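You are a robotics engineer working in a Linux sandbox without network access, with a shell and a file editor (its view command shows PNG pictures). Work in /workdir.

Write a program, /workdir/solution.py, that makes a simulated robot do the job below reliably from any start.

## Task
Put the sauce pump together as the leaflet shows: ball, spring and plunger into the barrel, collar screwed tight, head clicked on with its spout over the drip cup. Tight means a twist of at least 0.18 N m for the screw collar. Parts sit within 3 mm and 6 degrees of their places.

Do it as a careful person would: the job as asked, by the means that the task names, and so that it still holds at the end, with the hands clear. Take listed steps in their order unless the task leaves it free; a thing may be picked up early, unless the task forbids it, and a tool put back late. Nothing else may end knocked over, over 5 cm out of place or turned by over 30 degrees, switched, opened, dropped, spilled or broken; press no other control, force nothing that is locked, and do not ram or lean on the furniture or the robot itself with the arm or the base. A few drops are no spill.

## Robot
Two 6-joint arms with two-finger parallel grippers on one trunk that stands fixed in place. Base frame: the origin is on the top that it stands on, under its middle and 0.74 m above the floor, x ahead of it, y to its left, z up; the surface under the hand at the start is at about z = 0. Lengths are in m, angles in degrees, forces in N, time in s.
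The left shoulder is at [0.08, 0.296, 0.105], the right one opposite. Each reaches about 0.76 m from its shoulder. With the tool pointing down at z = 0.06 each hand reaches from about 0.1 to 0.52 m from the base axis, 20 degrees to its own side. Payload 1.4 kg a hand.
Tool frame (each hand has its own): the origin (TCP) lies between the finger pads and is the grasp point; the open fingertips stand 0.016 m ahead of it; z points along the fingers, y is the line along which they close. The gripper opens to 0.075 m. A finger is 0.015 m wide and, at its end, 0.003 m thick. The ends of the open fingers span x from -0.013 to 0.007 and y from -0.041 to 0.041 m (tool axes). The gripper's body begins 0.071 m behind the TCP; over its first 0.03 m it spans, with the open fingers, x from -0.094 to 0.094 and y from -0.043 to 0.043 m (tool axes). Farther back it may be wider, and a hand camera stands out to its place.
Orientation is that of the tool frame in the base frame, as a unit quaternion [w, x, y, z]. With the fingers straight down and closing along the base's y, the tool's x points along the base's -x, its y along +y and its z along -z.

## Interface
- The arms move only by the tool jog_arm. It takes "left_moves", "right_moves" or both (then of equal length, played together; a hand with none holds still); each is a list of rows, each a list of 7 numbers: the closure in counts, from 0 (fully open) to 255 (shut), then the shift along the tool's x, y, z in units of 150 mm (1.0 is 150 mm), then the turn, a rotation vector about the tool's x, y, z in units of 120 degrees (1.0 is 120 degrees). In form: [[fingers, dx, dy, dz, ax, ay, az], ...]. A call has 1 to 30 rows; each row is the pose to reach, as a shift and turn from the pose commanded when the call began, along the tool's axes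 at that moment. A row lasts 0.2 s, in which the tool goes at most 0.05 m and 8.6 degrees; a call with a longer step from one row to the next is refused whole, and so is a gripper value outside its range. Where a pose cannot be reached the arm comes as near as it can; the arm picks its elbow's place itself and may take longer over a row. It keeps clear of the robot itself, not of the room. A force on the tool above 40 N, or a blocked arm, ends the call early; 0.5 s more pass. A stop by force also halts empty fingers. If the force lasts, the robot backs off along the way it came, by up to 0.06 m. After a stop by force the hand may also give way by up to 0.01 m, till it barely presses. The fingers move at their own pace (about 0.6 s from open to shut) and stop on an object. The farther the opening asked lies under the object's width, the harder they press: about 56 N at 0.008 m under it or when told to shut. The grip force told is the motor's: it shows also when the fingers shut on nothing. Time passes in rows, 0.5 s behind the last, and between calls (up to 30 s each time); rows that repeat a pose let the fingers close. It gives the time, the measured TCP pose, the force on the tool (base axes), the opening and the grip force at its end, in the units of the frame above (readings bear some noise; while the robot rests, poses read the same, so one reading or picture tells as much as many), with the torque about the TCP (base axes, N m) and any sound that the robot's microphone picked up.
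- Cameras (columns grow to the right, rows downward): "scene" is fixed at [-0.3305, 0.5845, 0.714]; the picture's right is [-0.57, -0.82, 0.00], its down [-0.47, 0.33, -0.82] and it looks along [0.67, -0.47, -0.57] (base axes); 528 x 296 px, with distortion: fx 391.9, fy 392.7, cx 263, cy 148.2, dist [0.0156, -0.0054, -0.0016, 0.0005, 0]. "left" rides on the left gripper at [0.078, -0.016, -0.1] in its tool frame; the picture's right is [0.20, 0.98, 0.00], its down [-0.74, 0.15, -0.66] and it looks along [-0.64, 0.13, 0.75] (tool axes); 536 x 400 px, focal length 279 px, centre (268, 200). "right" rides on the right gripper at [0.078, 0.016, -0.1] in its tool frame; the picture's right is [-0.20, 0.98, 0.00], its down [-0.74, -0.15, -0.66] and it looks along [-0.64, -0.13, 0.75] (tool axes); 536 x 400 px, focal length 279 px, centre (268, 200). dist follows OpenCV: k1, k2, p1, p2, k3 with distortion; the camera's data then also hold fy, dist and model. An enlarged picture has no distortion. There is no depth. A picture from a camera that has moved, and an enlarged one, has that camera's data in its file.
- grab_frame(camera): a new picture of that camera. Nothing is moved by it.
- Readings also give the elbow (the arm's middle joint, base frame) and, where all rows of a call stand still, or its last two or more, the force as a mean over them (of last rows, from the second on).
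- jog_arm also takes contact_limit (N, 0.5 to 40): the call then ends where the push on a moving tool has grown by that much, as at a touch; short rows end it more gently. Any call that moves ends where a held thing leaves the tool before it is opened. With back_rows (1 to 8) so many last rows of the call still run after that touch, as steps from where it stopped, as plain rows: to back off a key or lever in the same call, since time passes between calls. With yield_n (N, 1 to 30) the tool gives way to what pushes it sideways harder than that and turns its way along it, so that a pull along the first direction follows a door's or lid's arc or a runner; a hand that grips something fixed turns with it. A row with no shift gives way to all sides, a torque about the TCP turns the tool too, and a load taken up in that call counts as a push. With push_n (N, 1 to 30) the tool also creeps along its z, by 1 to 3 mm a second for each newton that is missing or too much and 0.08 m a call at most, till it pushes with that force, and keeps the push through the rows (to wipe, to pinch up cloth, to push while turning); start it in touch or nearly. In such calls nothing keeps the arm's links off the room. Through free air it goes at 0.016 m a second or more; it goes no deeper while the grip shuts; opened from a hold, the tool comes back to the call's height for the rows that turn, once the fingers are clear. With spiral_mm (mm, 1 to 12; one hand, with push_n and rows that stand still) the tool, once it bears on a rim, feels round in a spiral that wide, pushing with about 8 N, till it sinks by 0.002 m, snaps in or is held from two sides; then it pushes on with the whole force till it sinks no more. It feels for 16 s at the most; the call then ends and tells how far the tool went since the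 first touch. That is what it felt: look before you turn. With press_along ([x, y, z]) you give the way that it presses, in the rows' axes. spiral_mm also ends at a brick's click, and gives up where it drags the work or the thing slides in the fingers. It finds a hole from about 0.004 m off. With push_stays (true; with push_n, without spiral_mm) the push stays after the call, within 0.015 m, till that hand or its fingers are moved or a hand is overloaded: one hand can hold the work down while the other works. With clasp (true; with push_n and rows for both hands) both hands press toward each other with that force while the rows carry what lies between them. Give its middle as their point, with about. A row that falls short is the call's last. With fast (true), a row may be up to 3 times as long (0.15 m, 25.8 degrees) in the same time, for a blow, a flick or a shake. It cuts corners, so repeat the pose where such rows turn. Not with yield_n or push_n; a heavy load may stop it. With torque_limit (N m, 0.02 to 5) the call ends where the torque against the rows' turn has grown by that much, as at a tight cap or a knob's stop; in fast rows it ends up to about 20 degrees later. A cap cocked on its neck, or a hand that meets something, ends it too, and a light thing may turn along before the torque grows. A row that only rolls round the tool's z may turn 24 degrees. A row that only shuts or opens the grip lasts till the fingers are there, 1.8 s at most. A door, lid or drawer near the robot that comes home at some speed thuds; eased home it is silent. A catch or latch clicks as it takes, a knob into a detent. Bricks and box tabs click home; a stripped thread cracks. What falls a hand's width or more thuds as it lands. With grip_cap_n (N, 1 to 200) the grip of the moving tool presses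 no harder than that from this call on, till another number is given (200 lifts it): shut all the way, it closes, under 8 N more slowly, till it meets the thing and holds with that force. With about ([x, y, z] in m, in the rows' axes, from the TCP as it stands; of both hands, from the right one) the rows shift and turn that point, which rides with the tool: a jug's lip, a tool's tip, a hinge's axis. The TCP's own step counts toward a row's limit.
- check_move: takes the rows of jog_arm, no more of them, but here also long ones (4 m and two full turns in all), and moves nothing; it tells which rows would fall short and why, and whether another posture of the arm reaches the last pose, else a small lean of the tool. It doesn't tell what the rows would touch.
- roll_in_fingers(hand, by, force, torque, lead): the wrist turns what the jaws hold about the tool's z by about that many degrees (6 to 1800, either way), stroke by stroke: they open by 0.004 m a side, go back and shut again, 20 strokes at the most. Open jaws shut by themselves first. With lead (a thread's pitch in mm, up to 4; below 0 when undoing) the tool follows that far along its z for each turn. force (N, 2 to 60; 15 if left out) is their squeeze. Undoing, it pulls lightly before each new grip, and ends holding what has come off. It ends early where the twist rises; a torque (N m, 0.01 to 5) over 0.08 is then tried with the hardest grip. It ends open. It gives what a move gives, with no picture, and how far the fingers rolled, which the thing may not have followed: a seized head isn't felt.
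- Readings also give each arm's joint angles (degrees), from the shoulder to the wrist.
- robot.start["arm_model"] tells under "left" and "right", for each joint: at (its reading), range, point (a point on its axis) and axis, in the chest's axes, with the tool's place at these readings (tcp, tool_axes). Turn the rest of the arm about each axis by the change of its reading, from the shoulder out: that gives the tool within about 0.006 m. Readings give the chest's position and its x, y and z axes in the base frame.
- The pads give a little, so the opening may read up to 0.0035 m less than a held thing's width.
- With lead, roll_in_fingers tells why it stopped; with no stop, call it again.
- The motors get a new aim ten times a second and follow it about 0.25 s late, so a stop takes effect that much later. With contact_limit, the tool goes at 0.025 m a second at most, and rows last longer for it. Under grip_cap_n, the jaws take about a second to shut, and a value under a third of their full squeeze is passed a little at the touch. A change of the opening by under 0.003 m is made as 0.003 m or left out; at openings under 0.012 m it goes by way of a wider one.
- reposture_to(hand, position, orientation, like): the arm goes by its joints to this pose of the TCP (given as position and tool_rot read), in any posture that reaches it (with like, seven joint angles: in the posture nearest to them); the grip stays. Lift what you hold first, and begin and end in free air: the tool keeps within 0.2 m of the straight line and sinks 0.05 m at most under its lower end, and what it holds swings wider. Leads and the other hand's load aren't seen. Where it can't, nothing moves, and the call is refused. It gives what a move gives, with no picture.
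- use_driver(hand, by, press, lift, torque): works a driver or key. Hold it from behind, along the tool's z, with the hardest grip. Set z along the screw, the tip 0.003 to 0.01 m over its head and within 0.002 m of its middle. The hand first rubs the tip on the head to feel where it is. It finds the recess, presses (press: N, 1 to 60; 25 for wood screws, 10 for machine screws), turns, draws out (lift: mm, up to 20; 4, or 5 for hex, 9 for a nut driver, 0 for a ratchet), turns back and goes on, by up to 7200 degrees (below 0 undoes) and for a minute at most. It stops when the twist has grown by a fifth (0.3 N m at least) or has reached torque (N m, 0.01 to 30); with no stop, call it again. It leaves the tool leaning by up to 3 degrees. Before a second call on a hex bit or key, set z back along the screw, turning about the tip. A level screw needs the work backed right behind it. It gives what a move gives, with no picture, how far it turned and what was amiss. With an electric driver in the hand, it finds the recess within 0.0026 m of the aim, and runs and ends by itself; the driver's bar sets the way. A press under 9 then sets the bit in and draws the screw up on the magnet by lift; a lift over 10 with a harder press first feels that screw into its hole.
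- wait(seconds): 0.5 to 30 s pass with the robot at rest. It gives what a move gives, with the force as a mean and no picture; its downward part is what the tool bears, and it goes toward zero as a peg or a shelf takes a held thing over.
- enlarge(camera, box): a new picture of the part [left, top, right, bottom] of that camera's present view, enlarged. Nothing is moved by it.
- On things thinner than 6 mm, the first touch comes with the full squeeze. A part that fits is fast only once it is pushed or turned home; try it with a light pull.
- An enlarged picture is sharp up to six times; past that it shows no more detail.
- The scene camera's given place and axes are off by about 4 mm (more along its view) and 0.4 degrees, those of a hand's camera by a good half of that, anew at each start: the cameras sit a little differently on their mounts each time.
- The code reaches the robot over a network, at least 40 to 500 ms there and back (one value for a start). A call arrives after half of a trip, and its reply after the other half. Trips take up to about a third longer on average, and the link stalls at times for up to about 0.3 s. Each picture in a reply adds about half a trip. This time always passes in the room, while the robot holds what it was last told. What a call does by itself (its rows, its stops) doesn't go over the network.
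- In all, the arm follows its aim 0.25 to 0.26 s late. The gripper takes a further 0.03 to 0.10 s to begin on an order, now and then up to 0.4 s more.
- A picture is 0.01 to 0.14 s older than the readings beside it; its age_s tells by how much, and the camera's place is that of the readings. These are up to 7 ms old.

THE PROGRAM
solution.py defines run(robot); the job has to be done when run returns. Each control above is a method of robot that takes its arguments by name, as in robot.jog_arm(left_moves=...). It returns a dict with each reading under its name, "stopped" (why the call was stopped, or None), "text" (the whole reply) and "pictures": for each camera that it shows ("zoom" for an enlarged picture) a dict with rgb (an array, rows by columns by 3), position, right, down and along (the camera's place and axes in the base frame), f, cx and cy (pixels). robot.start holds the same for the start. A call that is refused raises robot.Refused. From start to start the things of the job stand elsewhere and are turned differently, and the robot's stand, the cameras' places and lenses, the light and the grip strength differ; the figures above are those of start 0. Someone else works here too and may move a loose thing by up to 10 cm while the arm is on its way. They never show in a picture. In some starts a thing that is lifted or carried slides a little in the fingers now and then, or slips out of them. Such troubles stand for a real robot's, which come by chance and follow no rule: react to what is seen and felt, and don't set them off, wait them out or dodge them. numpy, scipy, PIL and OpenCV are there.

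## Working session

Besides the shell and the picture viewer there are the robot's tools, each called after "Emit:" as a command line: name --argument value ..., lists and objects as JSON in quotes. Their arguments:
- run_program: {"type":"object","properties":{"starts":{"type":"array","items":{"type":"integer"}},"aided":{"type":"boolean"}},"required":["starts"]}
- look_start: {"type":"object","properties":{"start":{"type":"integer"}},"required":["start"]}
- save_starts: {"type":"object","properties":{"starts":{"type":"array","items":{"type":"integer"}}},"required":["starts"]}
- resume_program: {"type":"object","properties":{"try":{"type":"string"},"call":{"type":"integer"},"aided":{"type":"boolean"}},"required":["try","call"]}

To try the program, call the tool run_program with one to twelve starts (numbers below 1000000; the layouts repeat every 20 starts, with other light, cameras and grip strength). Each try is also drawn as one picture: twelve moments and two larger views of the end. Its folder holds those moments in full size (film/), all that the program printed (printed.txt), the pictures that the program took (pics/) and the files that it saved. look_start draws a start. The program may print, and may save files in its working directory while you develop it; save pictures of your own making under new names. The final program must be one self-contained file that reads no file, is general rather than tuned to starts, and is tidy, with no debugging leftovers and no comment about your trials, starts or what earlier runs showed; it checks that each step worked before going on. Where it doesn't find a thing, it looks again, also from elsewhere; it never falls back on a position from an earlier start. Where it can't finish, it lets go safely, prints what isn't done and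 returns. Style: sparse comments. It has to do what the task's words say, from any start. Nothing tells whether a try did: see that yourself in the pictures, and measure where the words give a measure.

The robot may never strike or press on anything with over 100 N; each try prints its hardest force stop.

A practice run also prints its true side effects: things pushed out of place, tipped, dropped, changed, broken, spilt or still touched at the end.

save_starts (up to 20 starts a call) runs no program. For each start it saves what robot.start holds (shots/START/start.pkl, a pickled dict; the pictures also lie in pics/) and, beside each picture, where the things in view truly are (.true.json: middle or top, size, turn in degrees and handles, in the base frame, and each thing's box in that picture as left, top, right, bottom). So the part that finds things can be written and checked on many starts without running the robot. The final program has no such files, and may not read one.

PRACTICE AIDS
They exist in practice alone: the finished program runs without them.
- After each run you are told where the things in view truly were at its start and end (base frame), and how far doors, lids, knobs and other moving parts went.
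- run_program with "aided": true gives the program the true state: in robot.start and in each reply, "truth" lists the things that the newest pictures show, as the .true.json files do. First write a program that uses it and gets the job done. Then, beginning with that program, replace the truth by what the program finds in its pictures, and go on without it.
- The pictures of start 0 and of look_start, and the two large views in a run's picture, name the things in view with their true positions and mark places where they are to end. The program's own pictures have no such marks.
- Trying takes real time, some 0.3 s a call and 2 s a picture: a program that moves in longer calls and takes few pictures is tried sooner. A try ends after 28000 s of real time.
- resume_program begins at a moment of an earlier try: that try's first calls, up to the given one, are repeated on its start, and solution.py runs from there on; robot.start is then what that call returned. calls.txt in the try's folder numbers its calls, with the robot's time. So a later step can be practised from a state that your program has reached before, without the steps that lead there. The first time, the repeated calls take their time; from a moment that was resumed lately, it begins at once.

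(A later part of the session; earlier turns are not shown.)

View /workdir/v/scene_0.png

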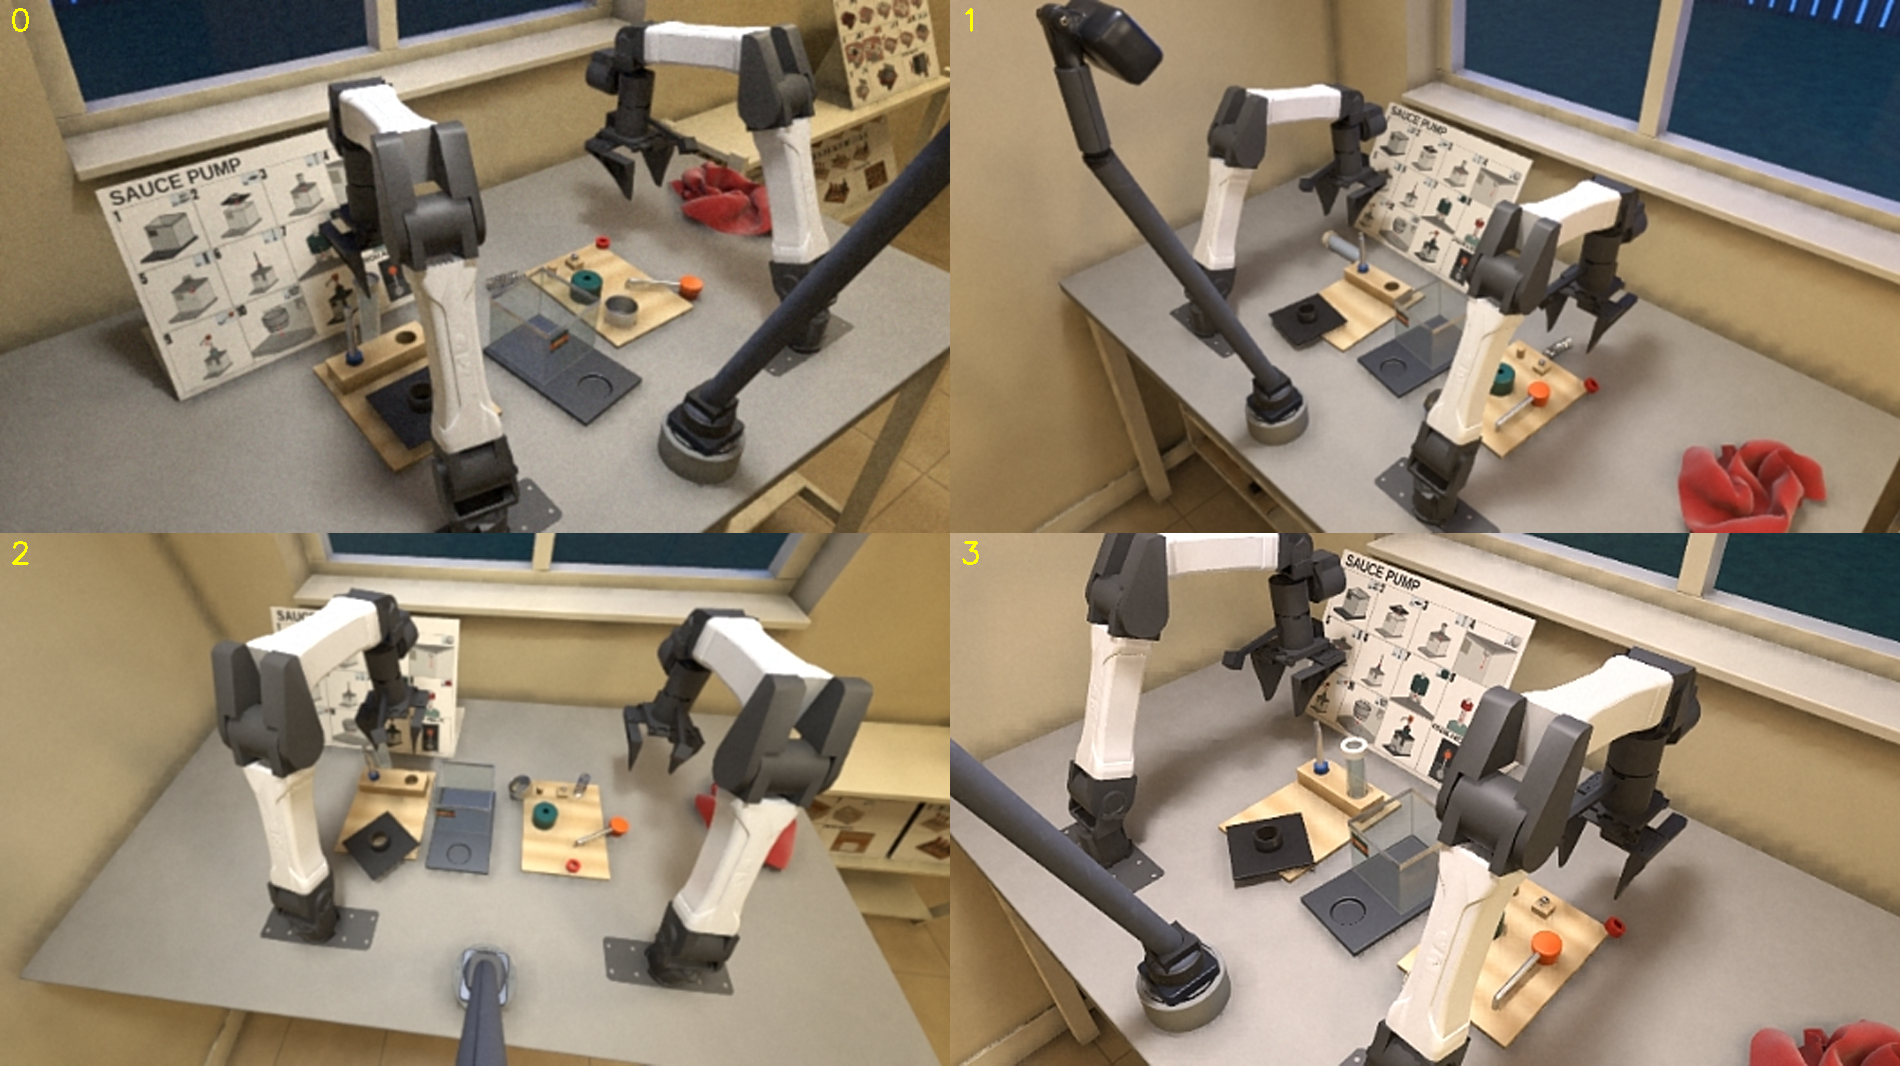

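View /workdir/v/scene_4.png

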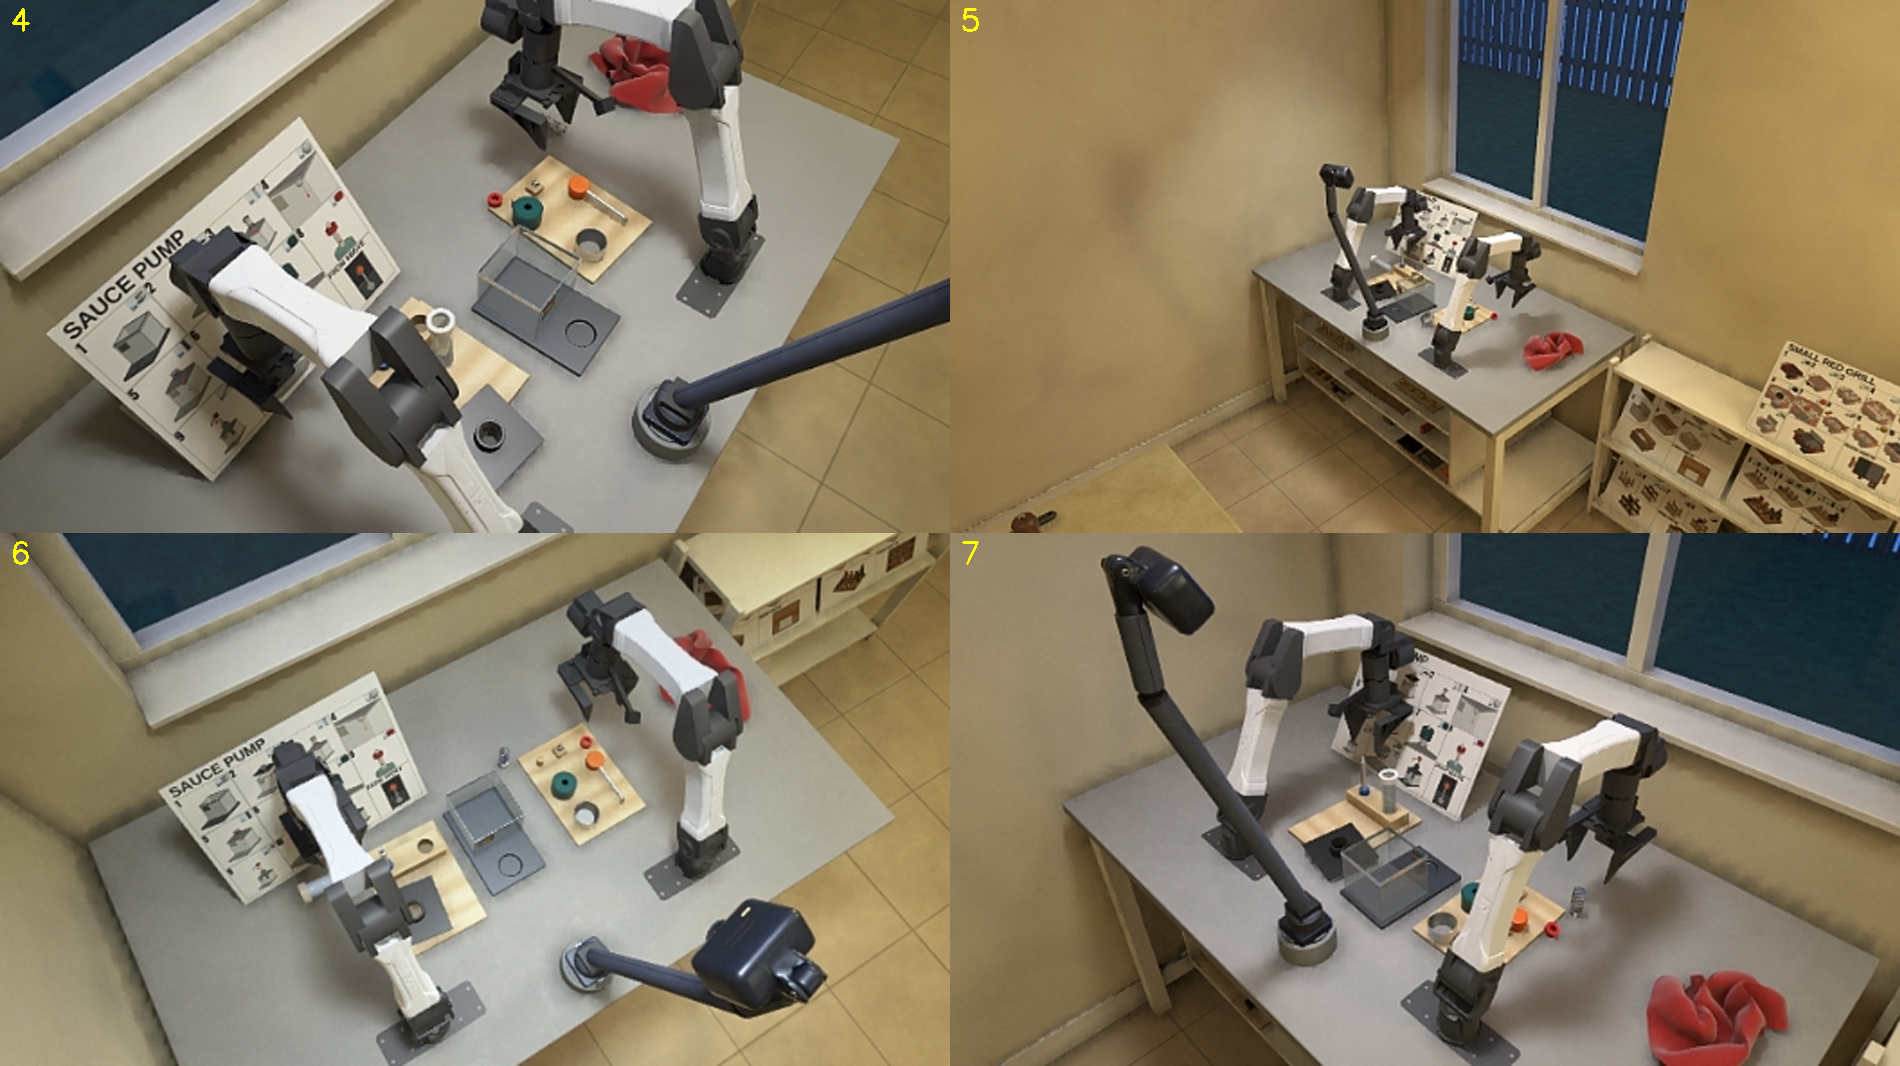

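View /workdir/v/scene_8.png

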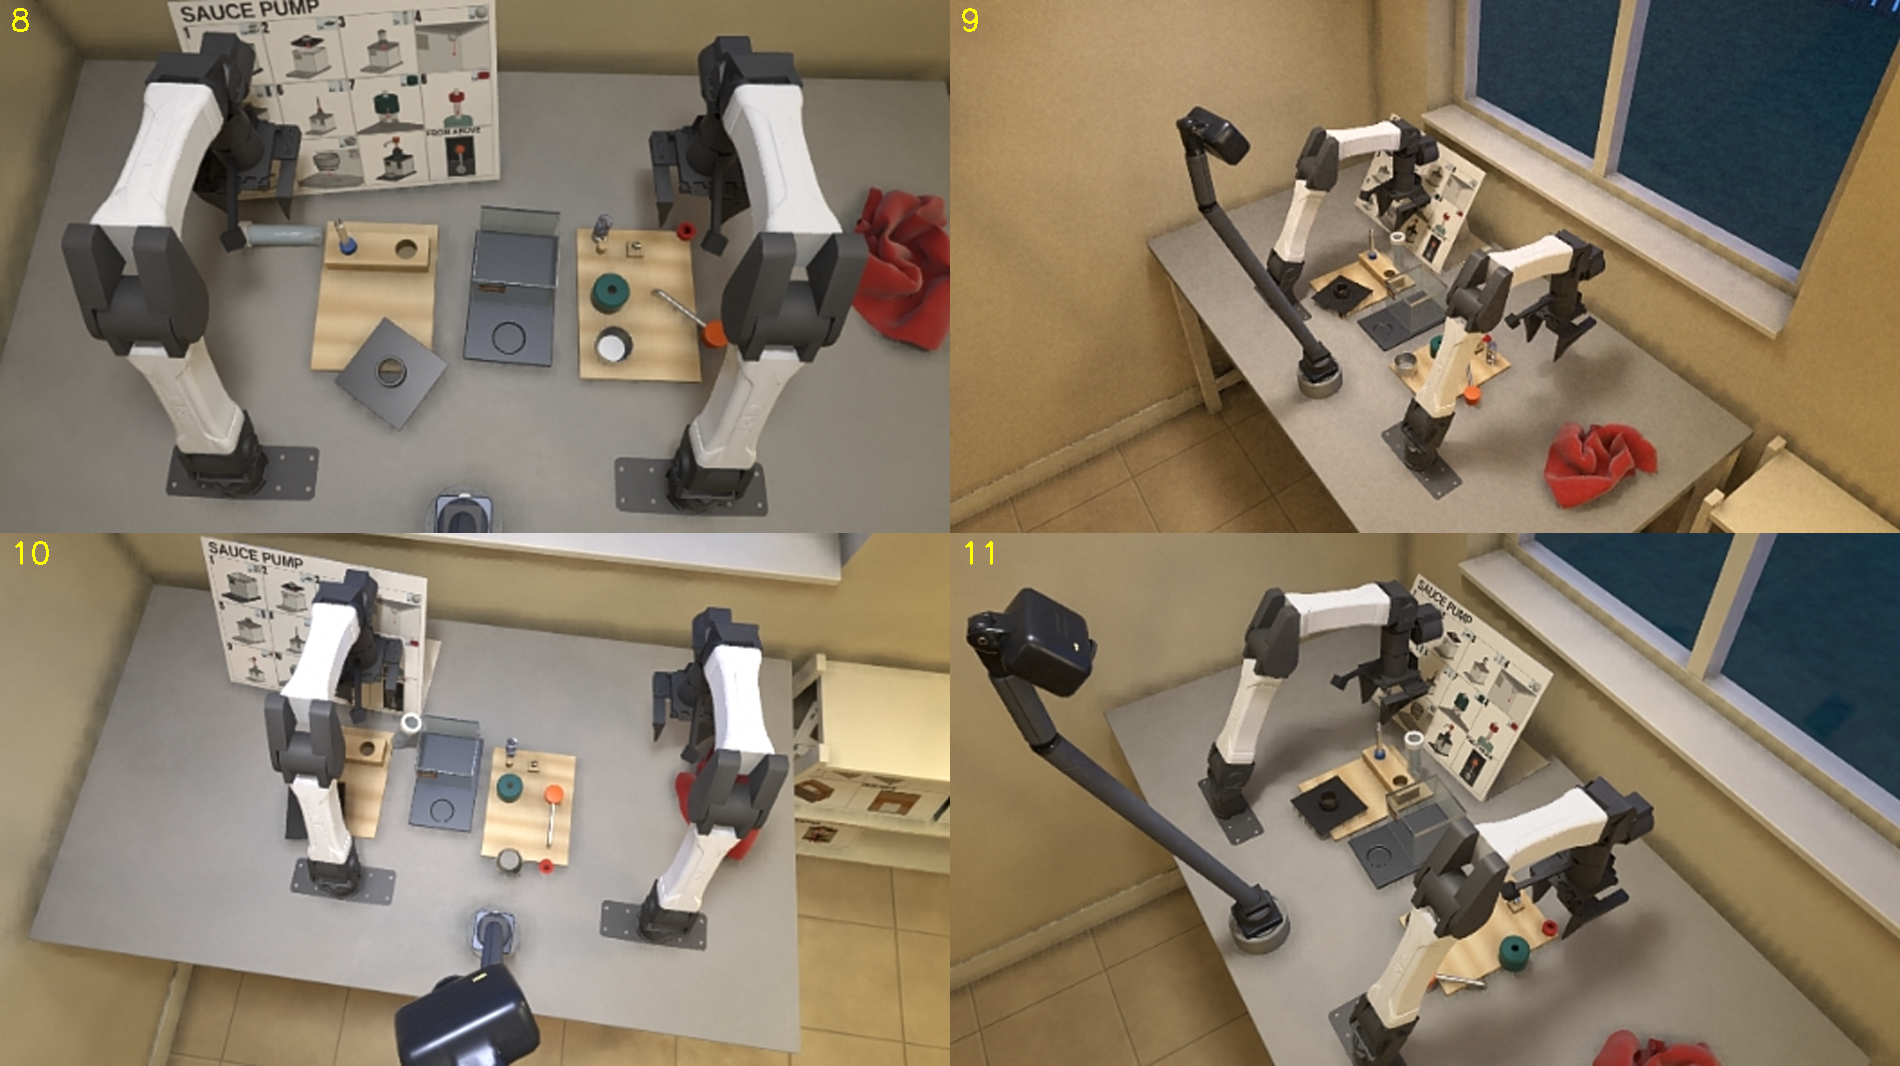

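View /workdir/v/scene_12.png

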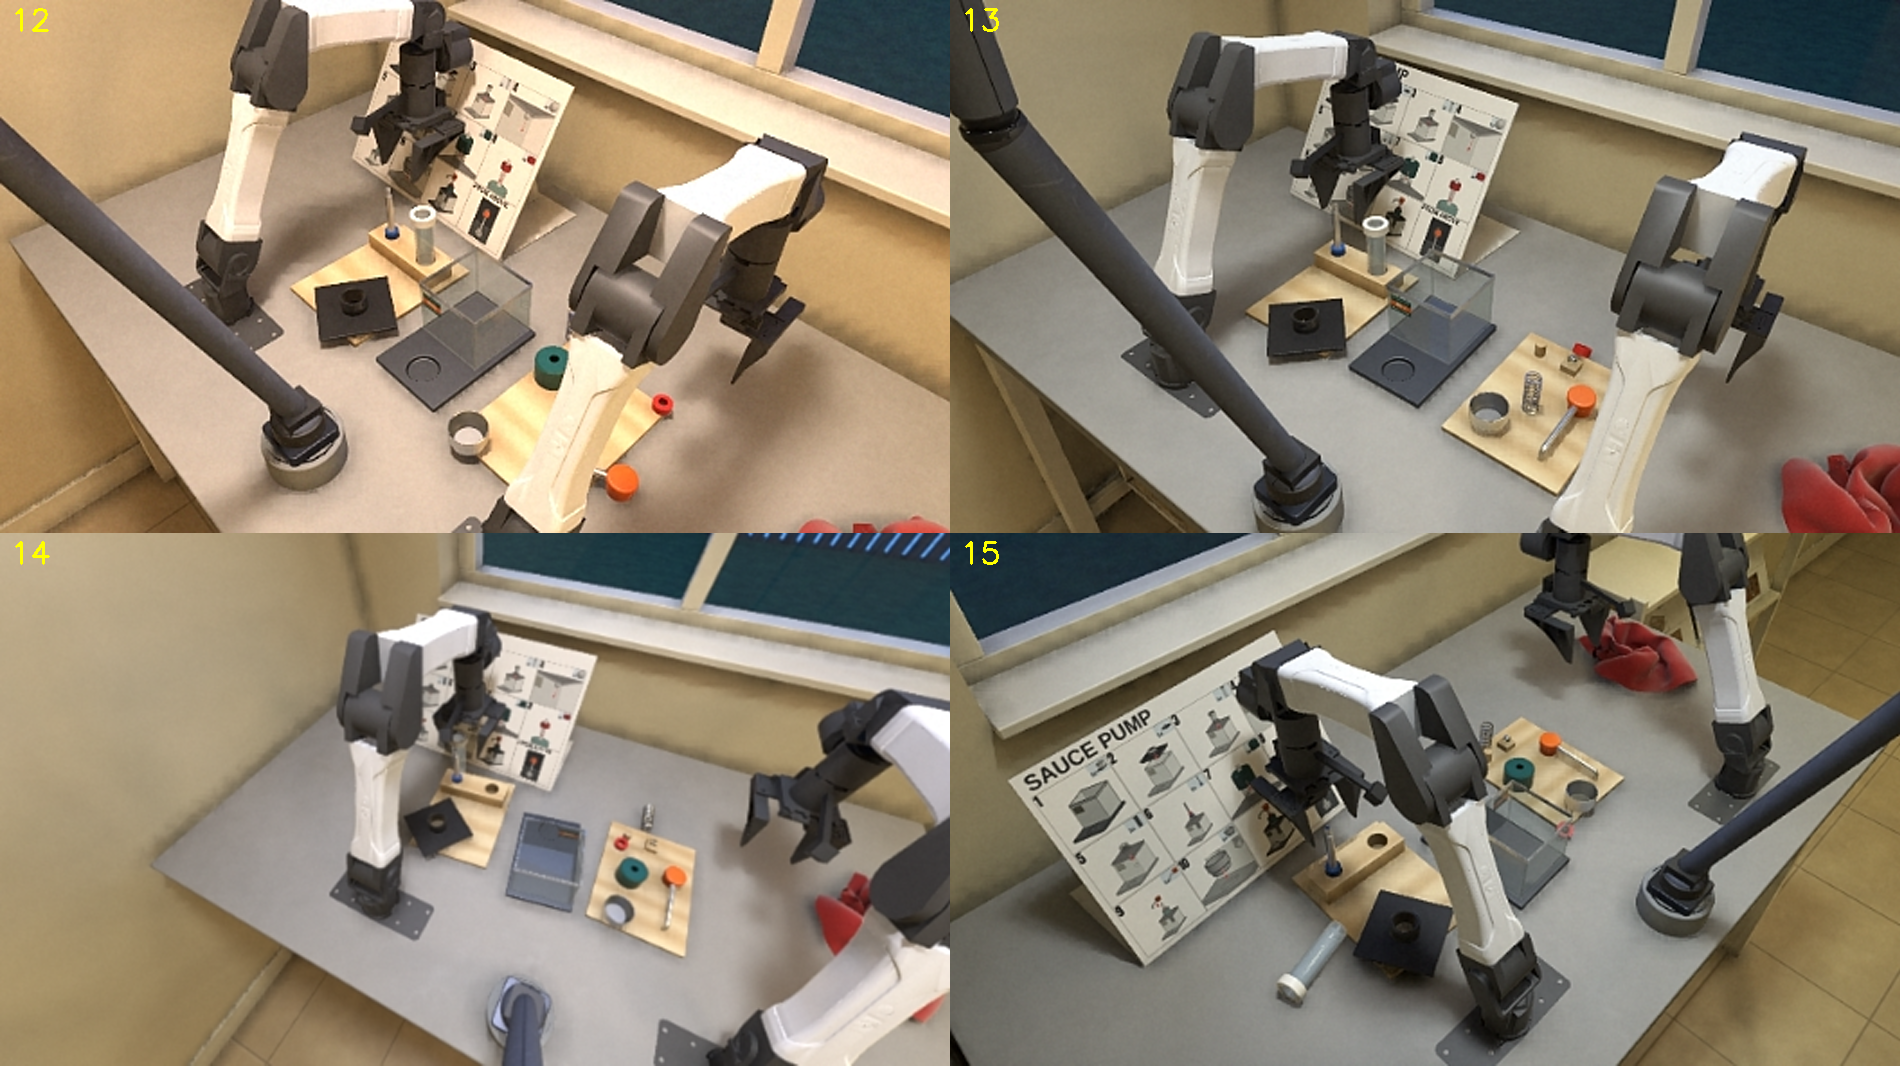

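View /workdir/v/scene_16.png

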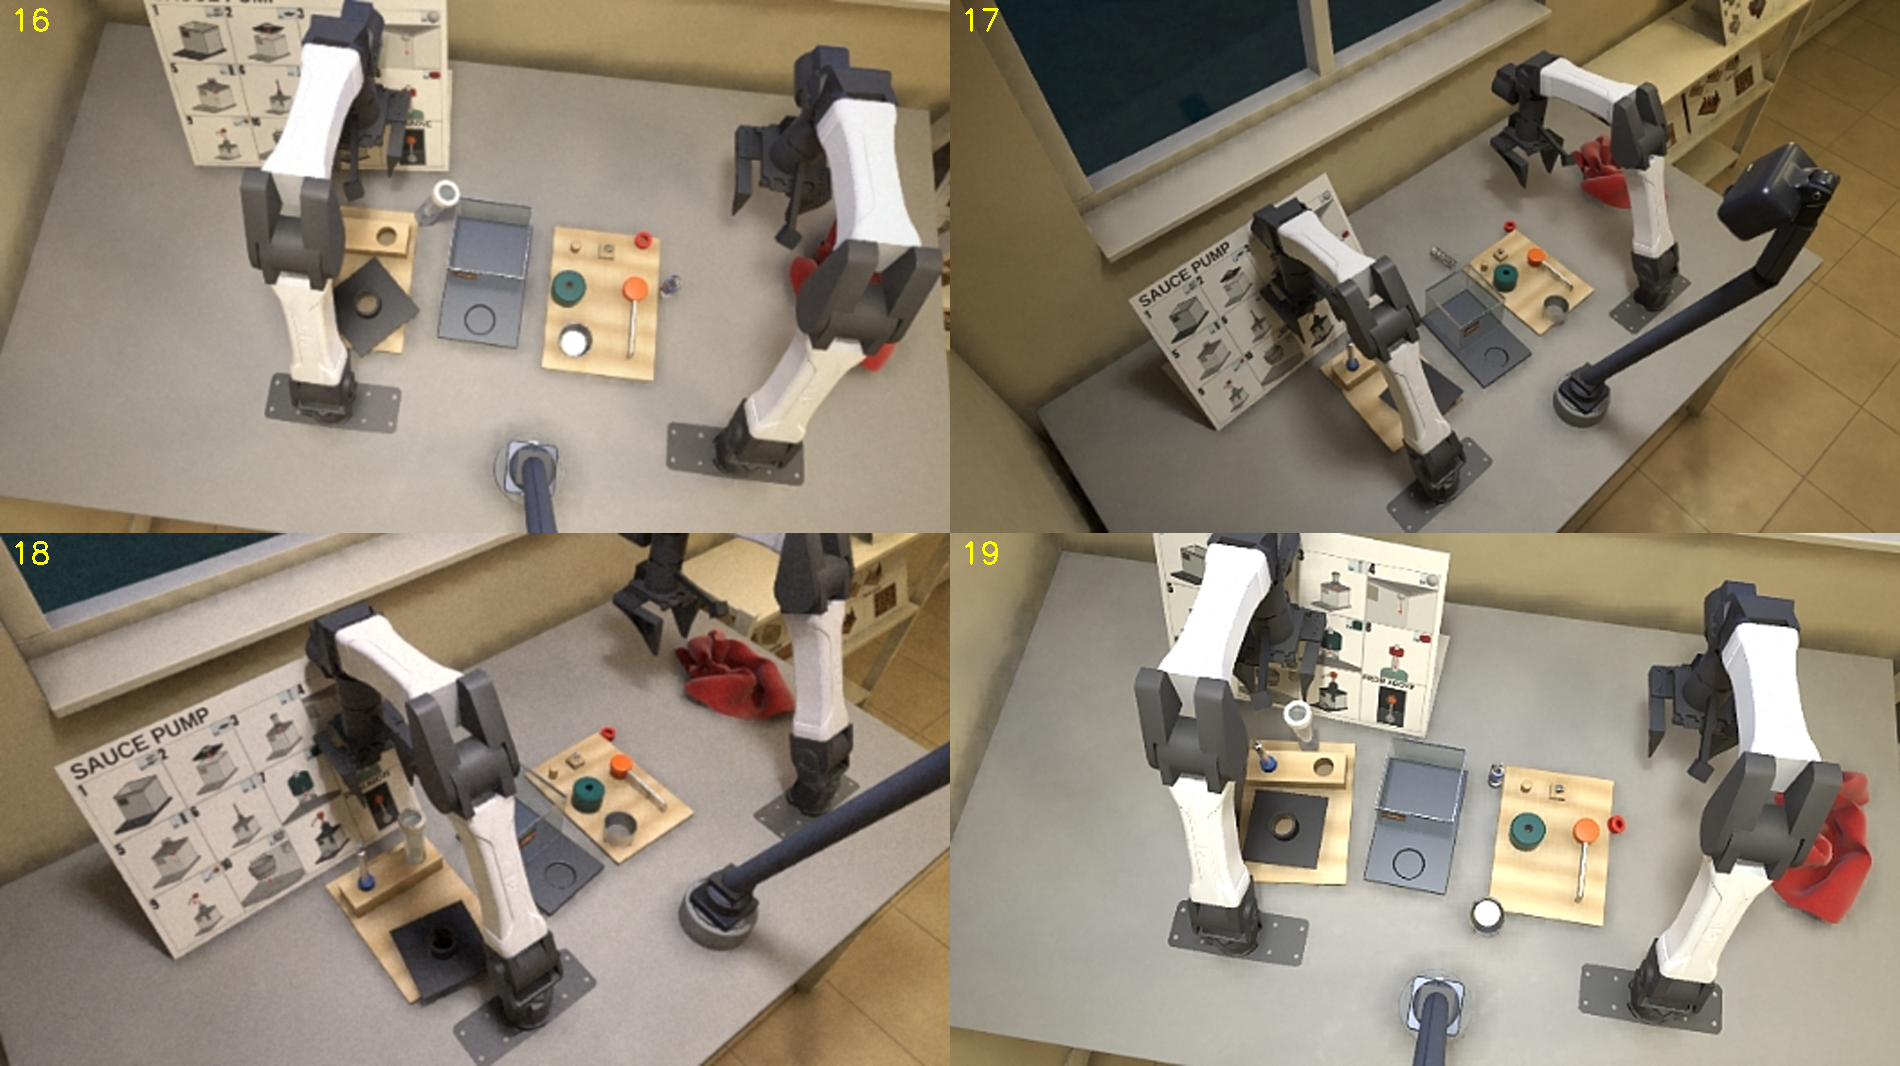

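```bash
cd /workdir; for n in "pump jar" "pump lid" "barrel" "ball" "spring" "plunger" "ring" "drip" "collar" "head" "left pump" "right pump" leaflet; do echo "# $n"; awk -v n="$n" '/^==/{s=$2} index($0,n" ")&&!/^==/{ if(n=="ring" && index($0,"spring")) next; sub(/^ +[a-z ]+/,""); gsub(/ /,"",$0); split($0,a,/[\]\[]/); printf "%s:(%s) %s | ", s,a[2],a[5]}' v/truth.txt; echo; done | head -0; python3 - <<'E'
import json
names=['sauce pump jar','square pump lid','pump barrel','valve ball','pump spring','pump plunger','portion ring','drip cup','screw collar','spout head','left pump board','right pump board','sauce pump leaflet']
A=[]
for s in range(20):
    T={}
    for c in ['scene','left','right']:
        for t in json.load(open(f'shots/{s}/pics/000_{c}.true.json'))['things']: T[t['name']]=t
    A.append(T)
for n in names:
    print('#',n)
    print(' | '.join(f"{s}:{int(T[n]['centre'][0]*1000)},{int(T[n]['centre'][1]*1000)},{int(T[n]['centre'][2]*1000)} y{int(T[n]['yaw'])} t{T[n]['tilt']}" for s,T in enumerate(A) if n in T))
print(set(k for T in A for k in T))
print(set((k,tuple(T[k].get('size',()))) for T in A for k in T))
E
```

```text
# sauce pump jar
0:219,43,54 y-82 t0 | 1:280,-59,54 y-97 t0 | 2:285,71,54 y-90 t0 | 3:280,-57,54 y-97 t0 | 4:242,-48,54 y-89 t0 | 5:207,50,54 y-95 t0 | 6:304,16,54 y-91 t0 | 7:214,-12,54 y87 t0 | 8:319,-59,54 y-93 t0 | 9:269,49,54 y-91 t0 | 10:289,132,54 y-90 t0 | 11:317,22,54 y-92 t0 | 12:255,0,54 y-90 t0 | 13:308,53,54 y-89 t0 | 14:280,48,54 y100 t0 | 15:253,103,54 y93 t0 | 16:276,95,54 y-91 t0 | 17:236,44,54 y-94 t0 | 18:250,140,54 y-83 t0 | 19:263,68,54 y-92 t0
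# square pump lid
0:259,253,26 y-89 t0 | 1:195,163,26 y-9 t0 | 2:222,230,26 y-40 t0 | 3:221,124,26 y150 t0 | 4:189,174,25 y82 t8 | 5:197,212,26 y-110 t8 | 6:252,227,26 y-98 t0 | 7:188,138,25 y-12 t6 | 8:196,108,25 y146 t6 | 9:189,212,26 y-162 t0 | 10:189,379,26 y-170 t0 | 11:229,184,26 y-84 t0 | 12:191,157,26 y150 t0 | 13:225,214,26 y46 t0 | 14:247,280,26 y-36 t0 | 15:236,311,26 y28 t0 | 16:210,269,26 y-133 t0 | 17:207,215,26 y97 t0 | 18:187,345,26 y171 t0 | 19:222,263,26 y92 t0
# pump barrel
0:416,245,69 y-85 t0 | 1:410,295,17 y-171 t88 | 2:423,273,69 y-81 t0 | 3:375,98,71 y-90 t0 | 4:319,113,69 y-157 t0 | 5:355,387,17 y173 t88 | 6:392,337,17 y-4 t88 | 7:331,145,71 y-92 t0 | 8:401,290,17 y10 t88 | 9:365,210,69 y-161 t0 | 10:360,226,61 y-86 t21 | 11:417,162,69 y-108 t0 | 12:325,148,71 y-90 t0 | 13:377,202,71 y-89 t0 | 14:408,310,69 y99 t0 | 15:292,428,17 y-166 t88 | 16:371,186,62 y111 t22 | 17:327,195,71 y-92 t0 | 18:325,298,71 y-92 t0 | 19:364,256,69 y-158 t0
# valve ball
0:395,-140,27 y-90 t0 | 1:395,-250,27 y-95 t0 | 2:395,-140,27 y-90 t0 | 3:395,-240,27 y-90 t0 | 4:397,-245,27 y-96 t0 | 5:395,-140,27 y-90 t0 | 6:399,-207,27 y-90 t0 | 8:395,-240,27 y-90 t0 | 11:408,-203,27 y-92 t0 | 12:345,-190,27 y-90 t0 | 13:395,-140,27 y-90 t0 | 14:395,-140,27 y-90 t0 | 16:345,-90,27 y-90 t0 | 19:345,-140,27 y-90 t0
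# pump spring
0:428,-12,11 y-10 t90 | 1:462,-239,11 y80 t90 | 2:399,-177,39 y73 t0 | 3:413,-107,11 y1 t90 | 4:464,-399,11 y-93 t90 | 6:440,-91,30 y168 t0 | 7:391,-287,30 y175 t0 | 8:415,-187,39 y134 t0 | 9:346,-189,39 y-13 t0 | 10:366,11,39 y-93 t0 | 11:370,-161,39 y164 t0 | 12:393,-101,30 y-52 t0 | 13:295,-132,39 y-116 t0 | 14:469,-124,11 y94 t90 | 15:413,-54,39 y-13 t0 | 16:294,-188,30 y77 t0 | 17:425,-45,11 y94 t90 | 19:352,-42,30 y-111 t0
# pump plunger
0:366,298,78 y-89 t0 | 1:360,182,78 y-89 t0 | 2:375,282,78 y-90 t0 | 3:375,182,78 y-90 t0 | 4:375,182,78 y-90 t0 | 5:378,278,78 y-93 t0 | 6:355,229,78 y-92 t0 | 7:335,229,78 y-92 t0 | 8:375,182,78 y-90 t0 | 9:324,273,78 y-92 t0 | 10:325,382,78 y-90 t0 | 11:375,232,78 y-90 t0 | 12:325,232,78 y-90 t0 | 13:375,286,78 y-89 t0 | 14:366,294,78 y-84 t0 | 15:375,323,78 y-92 t0 | 16:317,340,78 y-89 t0 | 17:329,279,78 y-92 t0 | 18:325,382,78 y-90 t0 | 19:312,305,78 y-79 t0
# portion ring
0:413,-224,15 y-140 t0 | 1:422,-337,12 y6 t35 | 2:217,-154,15 y-81 t0 | 3:433,-326,11 y116 t29 | 4:437,-181,15 y-27 t0 | 5:408,-233,12 y75 t30 | 6:388,-267,15 y-166 t0 | 7:319,-285,11 y126 t25 | 8:426,-318,15 y1 t1 | 9:386,-126,12 y159 t34 | 10:142,-86,12 y112 t32 | 11:430,-273,15 y14 t0 | 12:376,-267,15 y65 t0 | 13:437,-137,12 y-93 t33 | 14:373,-83,15 y-108 t0 | 15:198,-3,11 y60 t28 | 16:370,-146,15 y-116 t0 | 17:393,-222,6 y-33 t0 | 18:366,-138,6 y-120 t0 | 19:307,-233,12 y-90 t29
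# drip cup
0:243,-100,24 y-90 t0 | 1:197,-185,22 y-175 t24 | 2:392,-48,22 y179 t25 | 4:250,-190,24 y-96 t0 | 5:191,-86,22 y-19 t23 | 6:247,-167,24 y-90 t0 | 7:177,-154,24 y116 t0 | 8:243,-200,24 y-90 t0 | 9:175,-90,24 y76 t0 | 10:140,-14,22 y32 t24 | 12:156,-129,24 y-155 t0 | 13:243,-100,24 y-90 t0 | 14:222,-102,24 y93 t0 | 15:218,-70,24 y-10 t0 | 16:193,-50,24 y-90 t0 | 17:166,-115,24 y-169 t0 | 18:190,9,24 y6 t0 | 19:139,-55,21 y-88 t20
# screw collar
0:320,-98,27 y-90 t0 | 1:312,-220,27 y90 t0 | 2:320,-98,27 y-90 t0 | 3:320,-198,27 y-90 t0 | 4:370,-182,27 y-40 t0 | 5:331,-165,27 y-8 t0 | 6:324,-165,27 y-90 t0 | 7:270,-148,27 y-90 t0 | 8:320,-198,27 y-90 t0 | 9:270,-98,27 y-90 t0 | 10:285,4,27 y-175 t0 | 11:342,-283,27 y46 t0 | 12:312,-132,27 y30 t0 | 13:406,-234,25 y48 t17 | 14:308,-111,27 y-68 t0 | 15:322,-36,27 y83 t0 | 16:273,-33,27 y-175 t0 | 17:289,-96,27 y-98 t0 | 18:270,2,27 y-90 t0 | 19:270,-98,27 y-90 t0
# spout head
0:259,-214,16 y140 t2 | 1:287,-286,22 y-95 t3 | 2:293,-212,16 y-150 t2 | 3:290,-285,22 y-90 t3 | 4:288,-279,22 y-96 t3 | 6:294,-252,22 y-90 t3 | 7:240,-235,22 y-90 t3 | 8:293,-311,16 y142 t2 | 9:266,-210,16 y148 t2 | 10:239,-86,22 y-89 t3 | 11:228,-263,13 y50 t3 | 12:226,-260,16 y-155 t2 | 13:290,-185,22 y-90 t3 | 14:290,-185,22 y-90 t3 | 15:290,-135,22 y-90 t3 | 16:240,-135,22 y-90 t3 | 17:240,-185,22 y-90 t3 | 18:240,-85,22 y-90 t3 | 19:240,-185,22 y-90 t3
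# left pump board
0:307,254,20 y-89 t0 | 1:300,139,20 y-89 t0 | 2:315,240,20 y-90 t0 | 3:315,140,20 y-90 t0 | 4:315,140,20 y-90 t0 | 5:316,239,20 y-93 t0 | 6:293,189,20 y-92 t0 | 7:273,190,20 y-92 t0 | 8:315,140,20 y-90 t0 | 9:263,233,20 y-92 t0 | 10:265,340,20 y-90 t0 | 11:315,190,20 y-90 t0 | 12:265,190,20 y-90 t0 | 13:316,242,20 y-89 t0 | 14:311,245,20 y-84 t0 | 15:314,282,20 y-92 t0 | 16:258,296,20 y-89 t0 | 17:268,239,20 y-92 t0 | 18:266,340,20 y-90 t0 | 19:257,256,20 y-83 t0
# right pump board
0:315,-140,16 y-90 t0 | 1:315,-243,16 y-95 t0 | 2:315,-140,16 y-90 t0 | 3:315,-240,16 y-90 t0 | 4:318,-237,16 y-96 t0 | 5:315,-140,16 y-90 t0 | 6:319,-207,16 y-90 t0 | 7:265,-190,16 y-90 t0 | 8:315,-240,16 y-90 t0 | 9:265,-140,16 y-90 t0 | 10:263,-41,16 y-89 t0 | 11:328,-199,16 y-92 t0 | 12:265,-190,16 y-90 t0 | 13:315,-140,16 y-90 t0 | 14:315,-140,16 y-90 t0 | 15:315,-90,16 y-90 t0 | 16:265,-90,16 y-90 t0 | 17:265,-140,16 y-90 t0 | 18:265,-40,16 y-90 t0 | 19:265,-140,16 y-90 t0
# sauce pump leaflet
0:567,309,133 y-88 t0 | 1:585,181,133 y-93 t0 | 2:583,328,133 y-91 t0 | 3:596,196,133 y-91 t0 | 4:563,241,133 y-87 t0 | 5:586,308,133 y-85 t0 | 6:546,295,133 y-87 t0 | 7:529,255,133 y-90 t0 | 8:582,183,133 y-83 t0 | 9:545,353,133 y-90 t0 | 10:530,410,133 y-94 t0 | 11:579,254,133 y-85 t0 | 12:533,299,133 y-92 t0 | 13:581,319,133 y-94 t0 | 14:551,302,133 y-90 t0 | 15:568,396,133 y-85 t0 | 16:531,396,133 y-84 t0 | 17:512,333,133 y-87 t0 | 18:501,443,133 y-88 t0 | 19:518,281,133 y-94 t0
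{'sauce pump jar', 'left pump board', 'valve ball', 'sauce pump leaflet', 'drip cup', 'square pump lid', 'screw collar', 'portion ring', 'napkin', 'pump spring', 'pump plunger', 'spout head', 'right pump board', 'pump barrel'}
{('spout head', (0.038, 0.127, 0.028)), ('napkin', ()), ('sauce pump leaflet', (0.42, 0.193, 0.265)), ('left pump board', (0.17, 0.23, 0.039)), ('screw collar', (0.053, 0.05, 0.036)), ('drip cup', (0.052, 0.049, 0.03)), ('pump plunger', (0.023, 0.023, 0.113)), ('pump barrel', (0.039, 0.037, 0.119)), ('square pump lid', (0.114, 0.114, 0.034)), ('sauce pump jar', (0.125, 0.2, 0.108)), ('pump spring', (0.023, 0.022, 0.06)), ('portion ring', (0.026, 0.025, 0.012)), ('valve ball', (0.014, 0.014, 0.014)), ('right pump board', (0.17, 0.23, 0.031))}
```

```bash
cd /workdir; cat > solution.py <<'E'
import numpy as np, cv2, pickle
from scipy.spatial.transform import Rotation as Rot
def run(robot):
    r=robot.jog_arm(left_moves=[[0,0.03*i,0,-0.1*i,0,0,0] for i in range(1,7)])
    print(r['text']); print(r.keys(), r['pictures'].keys())
    r=robot.jog_arm(left_moves=[[0,0.1*i,0.15*i,0,0,0,0] for i in range(1,12)])
    print(r['text'])
    r=robot.grab_frame(camera='scene'); print(r['text'])
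    r=robot.enlarge(camera='scene',box=[110,15,260,165]); print(r['text']); print({k:(v if k!='rgb' else v.shape) for k,v in r['pictures']['zoom'].items()})
    for b in ([120,20,200,80],[175,30,255,90],[120,60,200,120],[175,70,255,130]):
        r=robot.enlarge(camera='scene',box=b)
    print(robot.check_move(left_moves=[[0,0,0,-3,0,0,0]]))
    print([a for a in dir(robot) if not a.startswith('__')])
E
```

```text
(no output)
```

Emit:
run_program --starts '[10]'

```text
start 10: the program ran to its end; ended at 6 s after 9 calls; force stops 0; side effects: none; picture: runs/003_start10/film.png
truly, at the start (base frame, m): sauce pump jar middle [0.289, 0.132, 0.054], turned -90.0 degrees; square pump lid middle [0.189, 0.379, 0.026], turned -170.0 degrees; pump barrel middle [0.36, 0.226, 0.061], turned -86.0 degrees; pump spring middle [0.366, 0.011, 0.039], turned -93.0 degrees; pump plunger middle [0.325, 0.382, 0.078], turned -90.0 degrees; portion ring middle [0.142, -0.086, 0.012], turned 112.0 degrees; drip cup middle [0.14, -0.014, 0.022], turned 32.0 degrees; screw collar middle [0.285, 0.004, 0.027], turned -175.0 degrees; spout head middle [0.239, -0.086, 0.022], turned -89.0 degrees; left pump board middle [0.265, 0.34, 0.02], turned -90.0 degrees; napkin middle [0.349, -0.429, 0.021], its own corners [[0.47, -0.415, 0.001], [0.412, -0.496, 0.001], [0.216, -0.447, 0.001], [0.371, -0.335, 0.015]], 26% lying open; sauce pump leaflet middle [0.53, 0.41, 0.133], turned -94.0 degrees; right pump board middle [0.263, -0.041, 0.016], turned -89.0 degrees
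truly, at the end (base frame, m): sauce pump jar middle [0.289, 0.132, 0.054], turned -90.0 degrees; square pump lid middle [0.189, 0.379, 0.026], turned -170.0 degrees; pump barrel middle [0.36, 0.226, 0.061], turned -86.0 degrees; pump spring middle [0.366, 0.011, 0.039], turned -93.0 degrees; pump plunger middle [0.325, 0.382, 0.078], turned -90.0 degrees; portion ring middle [0.142, -0.086, 0.012], turned 112.0 degrees; drip cup middle [0.14, -0.014, 0.022], turned 32.0 degrees; screw collar middle [0.285, 0.004, 0.027], turned -175.0 degrees; spout head middle [0.239, -0.086, 0.022], turned -89.0 degrees; napkin middle [0.349, -0.429, 0.021], its own corners [[0.47, -0.415, 0.001], [0.412, -0.496, 0.001], [0.216, -0.447, 0.001], [0.371, -0.335, 0.015]], 26% lying open; left pump board middle [0.265, 0.34, 0.02], turned -90.0 degrees; right pump board middle [0.263, -0.041, 0.016], turned -89.0 degrees; sauce pump leaflet middle [0.53, 0.41, 0.133], turned -94.0 degrees
egrees)
right_position: [0.3967, -0.2958, 0.1192]
right_tool_rot: [-0.017, 0.001, 1.0, 0.003]
right_wrist_force: [-0.7, 0.0, -0.4]
right_torque: [0.05, -0.01, -0.01]
right_gripper_width: 0.075
right_grip_force: 0.0
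right_joint angles: [0.5, 26.4, 0.0, 73.7, 81.9, 89.7, 0.6]
right_elbow: [0.1969, -0.299, 0.3421]
left joints allow a turn about the tool's z of: [120.0, -120.0]
chest position: [0.0001, -0.0001, 0.105]
chest axes: [[1.0, 0.0, 0.0], [0.0, 1.0, 0.0], [0.0, 0.0, 1.0]]
dict_keys(['stopped', 'text', 'time', 'left_position', 'left_tool_rot', 'left_wrist_force', 'left_torque', 'left_gripper_width', 'left_grip_force', 'left_joint angles', 'left_elbow', 'left hand out of reach, approached as far as the arm can', 'right_position', 'right_tool_rot', 'right_wrist_force', 'right_torque', 'right_gripper_width', 'right_grip_force', 'right_joint angles', 'right_elbow', "left joints allow a turn about the tool's z of", 'chest position', 'chest axes', 'pictures']) dict_keys([])
time: 4.3
left_position: [0.2174, 0.5418, 0.1549]
left_tool_rot: [-0.005, -0.004, 1.0, -0.003]
left_wrist_force: [-0.6, -1.6, -1.8]
left_torque: [0.0, 0.0, 0.04]
left_gripper_width: 0.075
left_grip_force: 0.0
left_joint angles: [-50.1, 10.3, 0.0, 86.6, 83.7, 90.3, -49.7]
left_elbow: [0.103, 0.3521, 0.365]
right_position: [0.3967, -0.2957, 0.1192]
right_tool_rot: [-0.017, 0.001, 1.0, 0.003]
right_wrist_force: [0.4, 0.5, 0.1]
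right_torque: [0.02, 0.0, -0.01]
right_gripper_width: 0.075
right_grip_force: 0.1
right_joint angles: [0.5, 26.4, 0.0, 73.7, 81.9, 89.7, 0.6]
right_elbow: [0.1969, -0.299, 0.3421]
left joints allow a turn about the tool's z of: [60.0, -180.0]
chest position: [0.0001, -0.0001, 0.105]
chest axes: [[1.0, 0.0, 0.0], [0.0, 1.0, 0.0], [0.0, 0.0, 1.0]]
taken
1.99 times; it has an f, cx and cy of its own
{'position': array([-0.0906,  0.0211,  1.1331]), 'right': array([ 0.1441, -0.9896,  0.    ]), 'down': array([-0.943 , -0.1373, -0.3031]), 'along': array([ 0.3   ,  0.0437, -0.9529]), 'f': 645.4, 'cx': 418.4, 'cy': 262.6, 'age_s': 0.075, 'rgb': (296, 528, 3)}
{'stopped': None, 'text': 'left hand would fall short: row 1 (row 1: joint 4 at its end (1 is at the shoulder); short by 0.434 m and 0.0 degrees; no clear posture reaches the last pose from here)', 'left hand would fall short': 'row 1 (row 1: joint 4 at its end (1 is at the shoulder); short by 0.434 m and 0.0 degrees; no clear posture reaches the last pose from here)', 'pictures': {}}
['Refused', '_answer', '_n', 'start']
```

```bash
cd /workdir; R=runs/003_start10; ls $R $R/pics $R/film; head -22 $R/printed.txt; cat $R/calls.txt; python3 -c "
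import cv2,glob,numpy as np
f=sorted(glob.glob('$R/pics/*zoom*.png')); print(f)
ims=[cv2.imread(x) for x in f]
print([i.shape for i in ims])
ims=[cv2.resize(i,None,fx=1.6,fy=1.6,interpolation=cv2.INTER_CUBIC) for i in ims[1:]]
cv2.imwrite('v/a.png',np.vstack([np.hstack(ims[:2]),np.hstack(ims[2:4])]))"
```

```text
runs/003_start10:
calls.txt
film
film.png
pics
printed.txt
solution.py

runs/003_start10/film:
00_0s.png
01_0s.png
02_0s.png
03_5s.png
04_5s.png
05_5s.png
06_5s.png
07_5s.png
08_5s.png
09_6s.png
10_6s.png
11_6s.png

runs/003_start10/pics:
000_left.json
000_left.png
000_right.json
000_right.png
000_scene.json
000_scene.png
003_scene.json
003_scene.png
004_zoom.json
004_zoom.png
005_zoom.json
005_zoom.png
006_zoom.json
006_zoom.png
007_zoom.json
007_zoom.png
008_zoom.json
008_zoom.png
time: 1.4
left_position: [0.3838, 0.2948, 0.1498]
left_tool_rot: [-0.015, 0.0, 1.0, -0.004]
left_wrist_force: [0.7, -0.5, -0.5]
left_torque: [-0.02, -0.02, -0.02]
left_gripper_width: 0.075
left_grip_force: 0.0
left_joint angles: [0.6, 23.7, 0.0, 70.5, 87.5, 89.5, 0.6]
left_elbow: [0.1861, 0.2991, 0.3469]
left hand out of reach, approached as far as the arm can: row 4 (row 4: joint 4 at its end (1 is at the shoulder); short by 0.018 m and 0.0 degrees)
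right_position: [0.3967, -0.2958, 0.1192]
right_tool_rot: [-0.017, 0.001, 1.0, 0.003]
right_wrist_force: [-0.7, 0.0, -0.4]
right_torque: [0.05, -0.01, -0.01]
right_gripper_width: 0.075
right_grip_force: 0.0
right_joint angles: [0.5, 26.4, 0.0, 73.7, 81.9, 89.7, 0.6]
right_elbow: [0.1969, -0.299, 0.3421]
left joints allow a turn about the tool's z of: [120.0, -120.0]
chest position: [0.0001, -0.0001, 0.105]
chest axes: [[1.0, 0.0, 0.0], [0.0, 1.0, 0.0], [0.0, 0.0, 1.0]]
dict_keys(['stopped', 'text', 'time', 'left_position', 'left_tool_rot', 'left_wrist_force', 'left_torque', 'left_gripper_width', 'left_grip_force', 'left_joint angles', 'left_elbow', 'left hand out of reach, approached as far as the arm can', 'right_position', 'right_tool_rot', 'right_wrist_force', 'right_torque', 'right_gripper_width', 'right_grip_force', 'right_joint angles', 'right_elbow', "left joints allow a turn about the tool's z of", 'chest position', 'chest axes', 'pictures']) dict_keys([])
1 1.4 s jog_arm
2 4.3 s jog_arm
3 4.5 s grab_frame
4 4.8 s enlarge
5 5.1 s enlarge
6 5.4 s enlarge
7 5.7 s enlarge
8 6.0 s enlarge
9 6.3 s check_move
['runs/003_start10/pics/004_zoom.png', 'runs/003_start10/pics/005_zoom.png', 'runs/003_start10/pics/006_zoom.png', 'runs/003_start10/pics/007_zoom.png', 'runs/003_start10/pics/008_zoom.png']
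[(296, 528, 3), (296, 528, 3), (296, 528, 3), (296, 528, 3), (296, 528, 3)]
```

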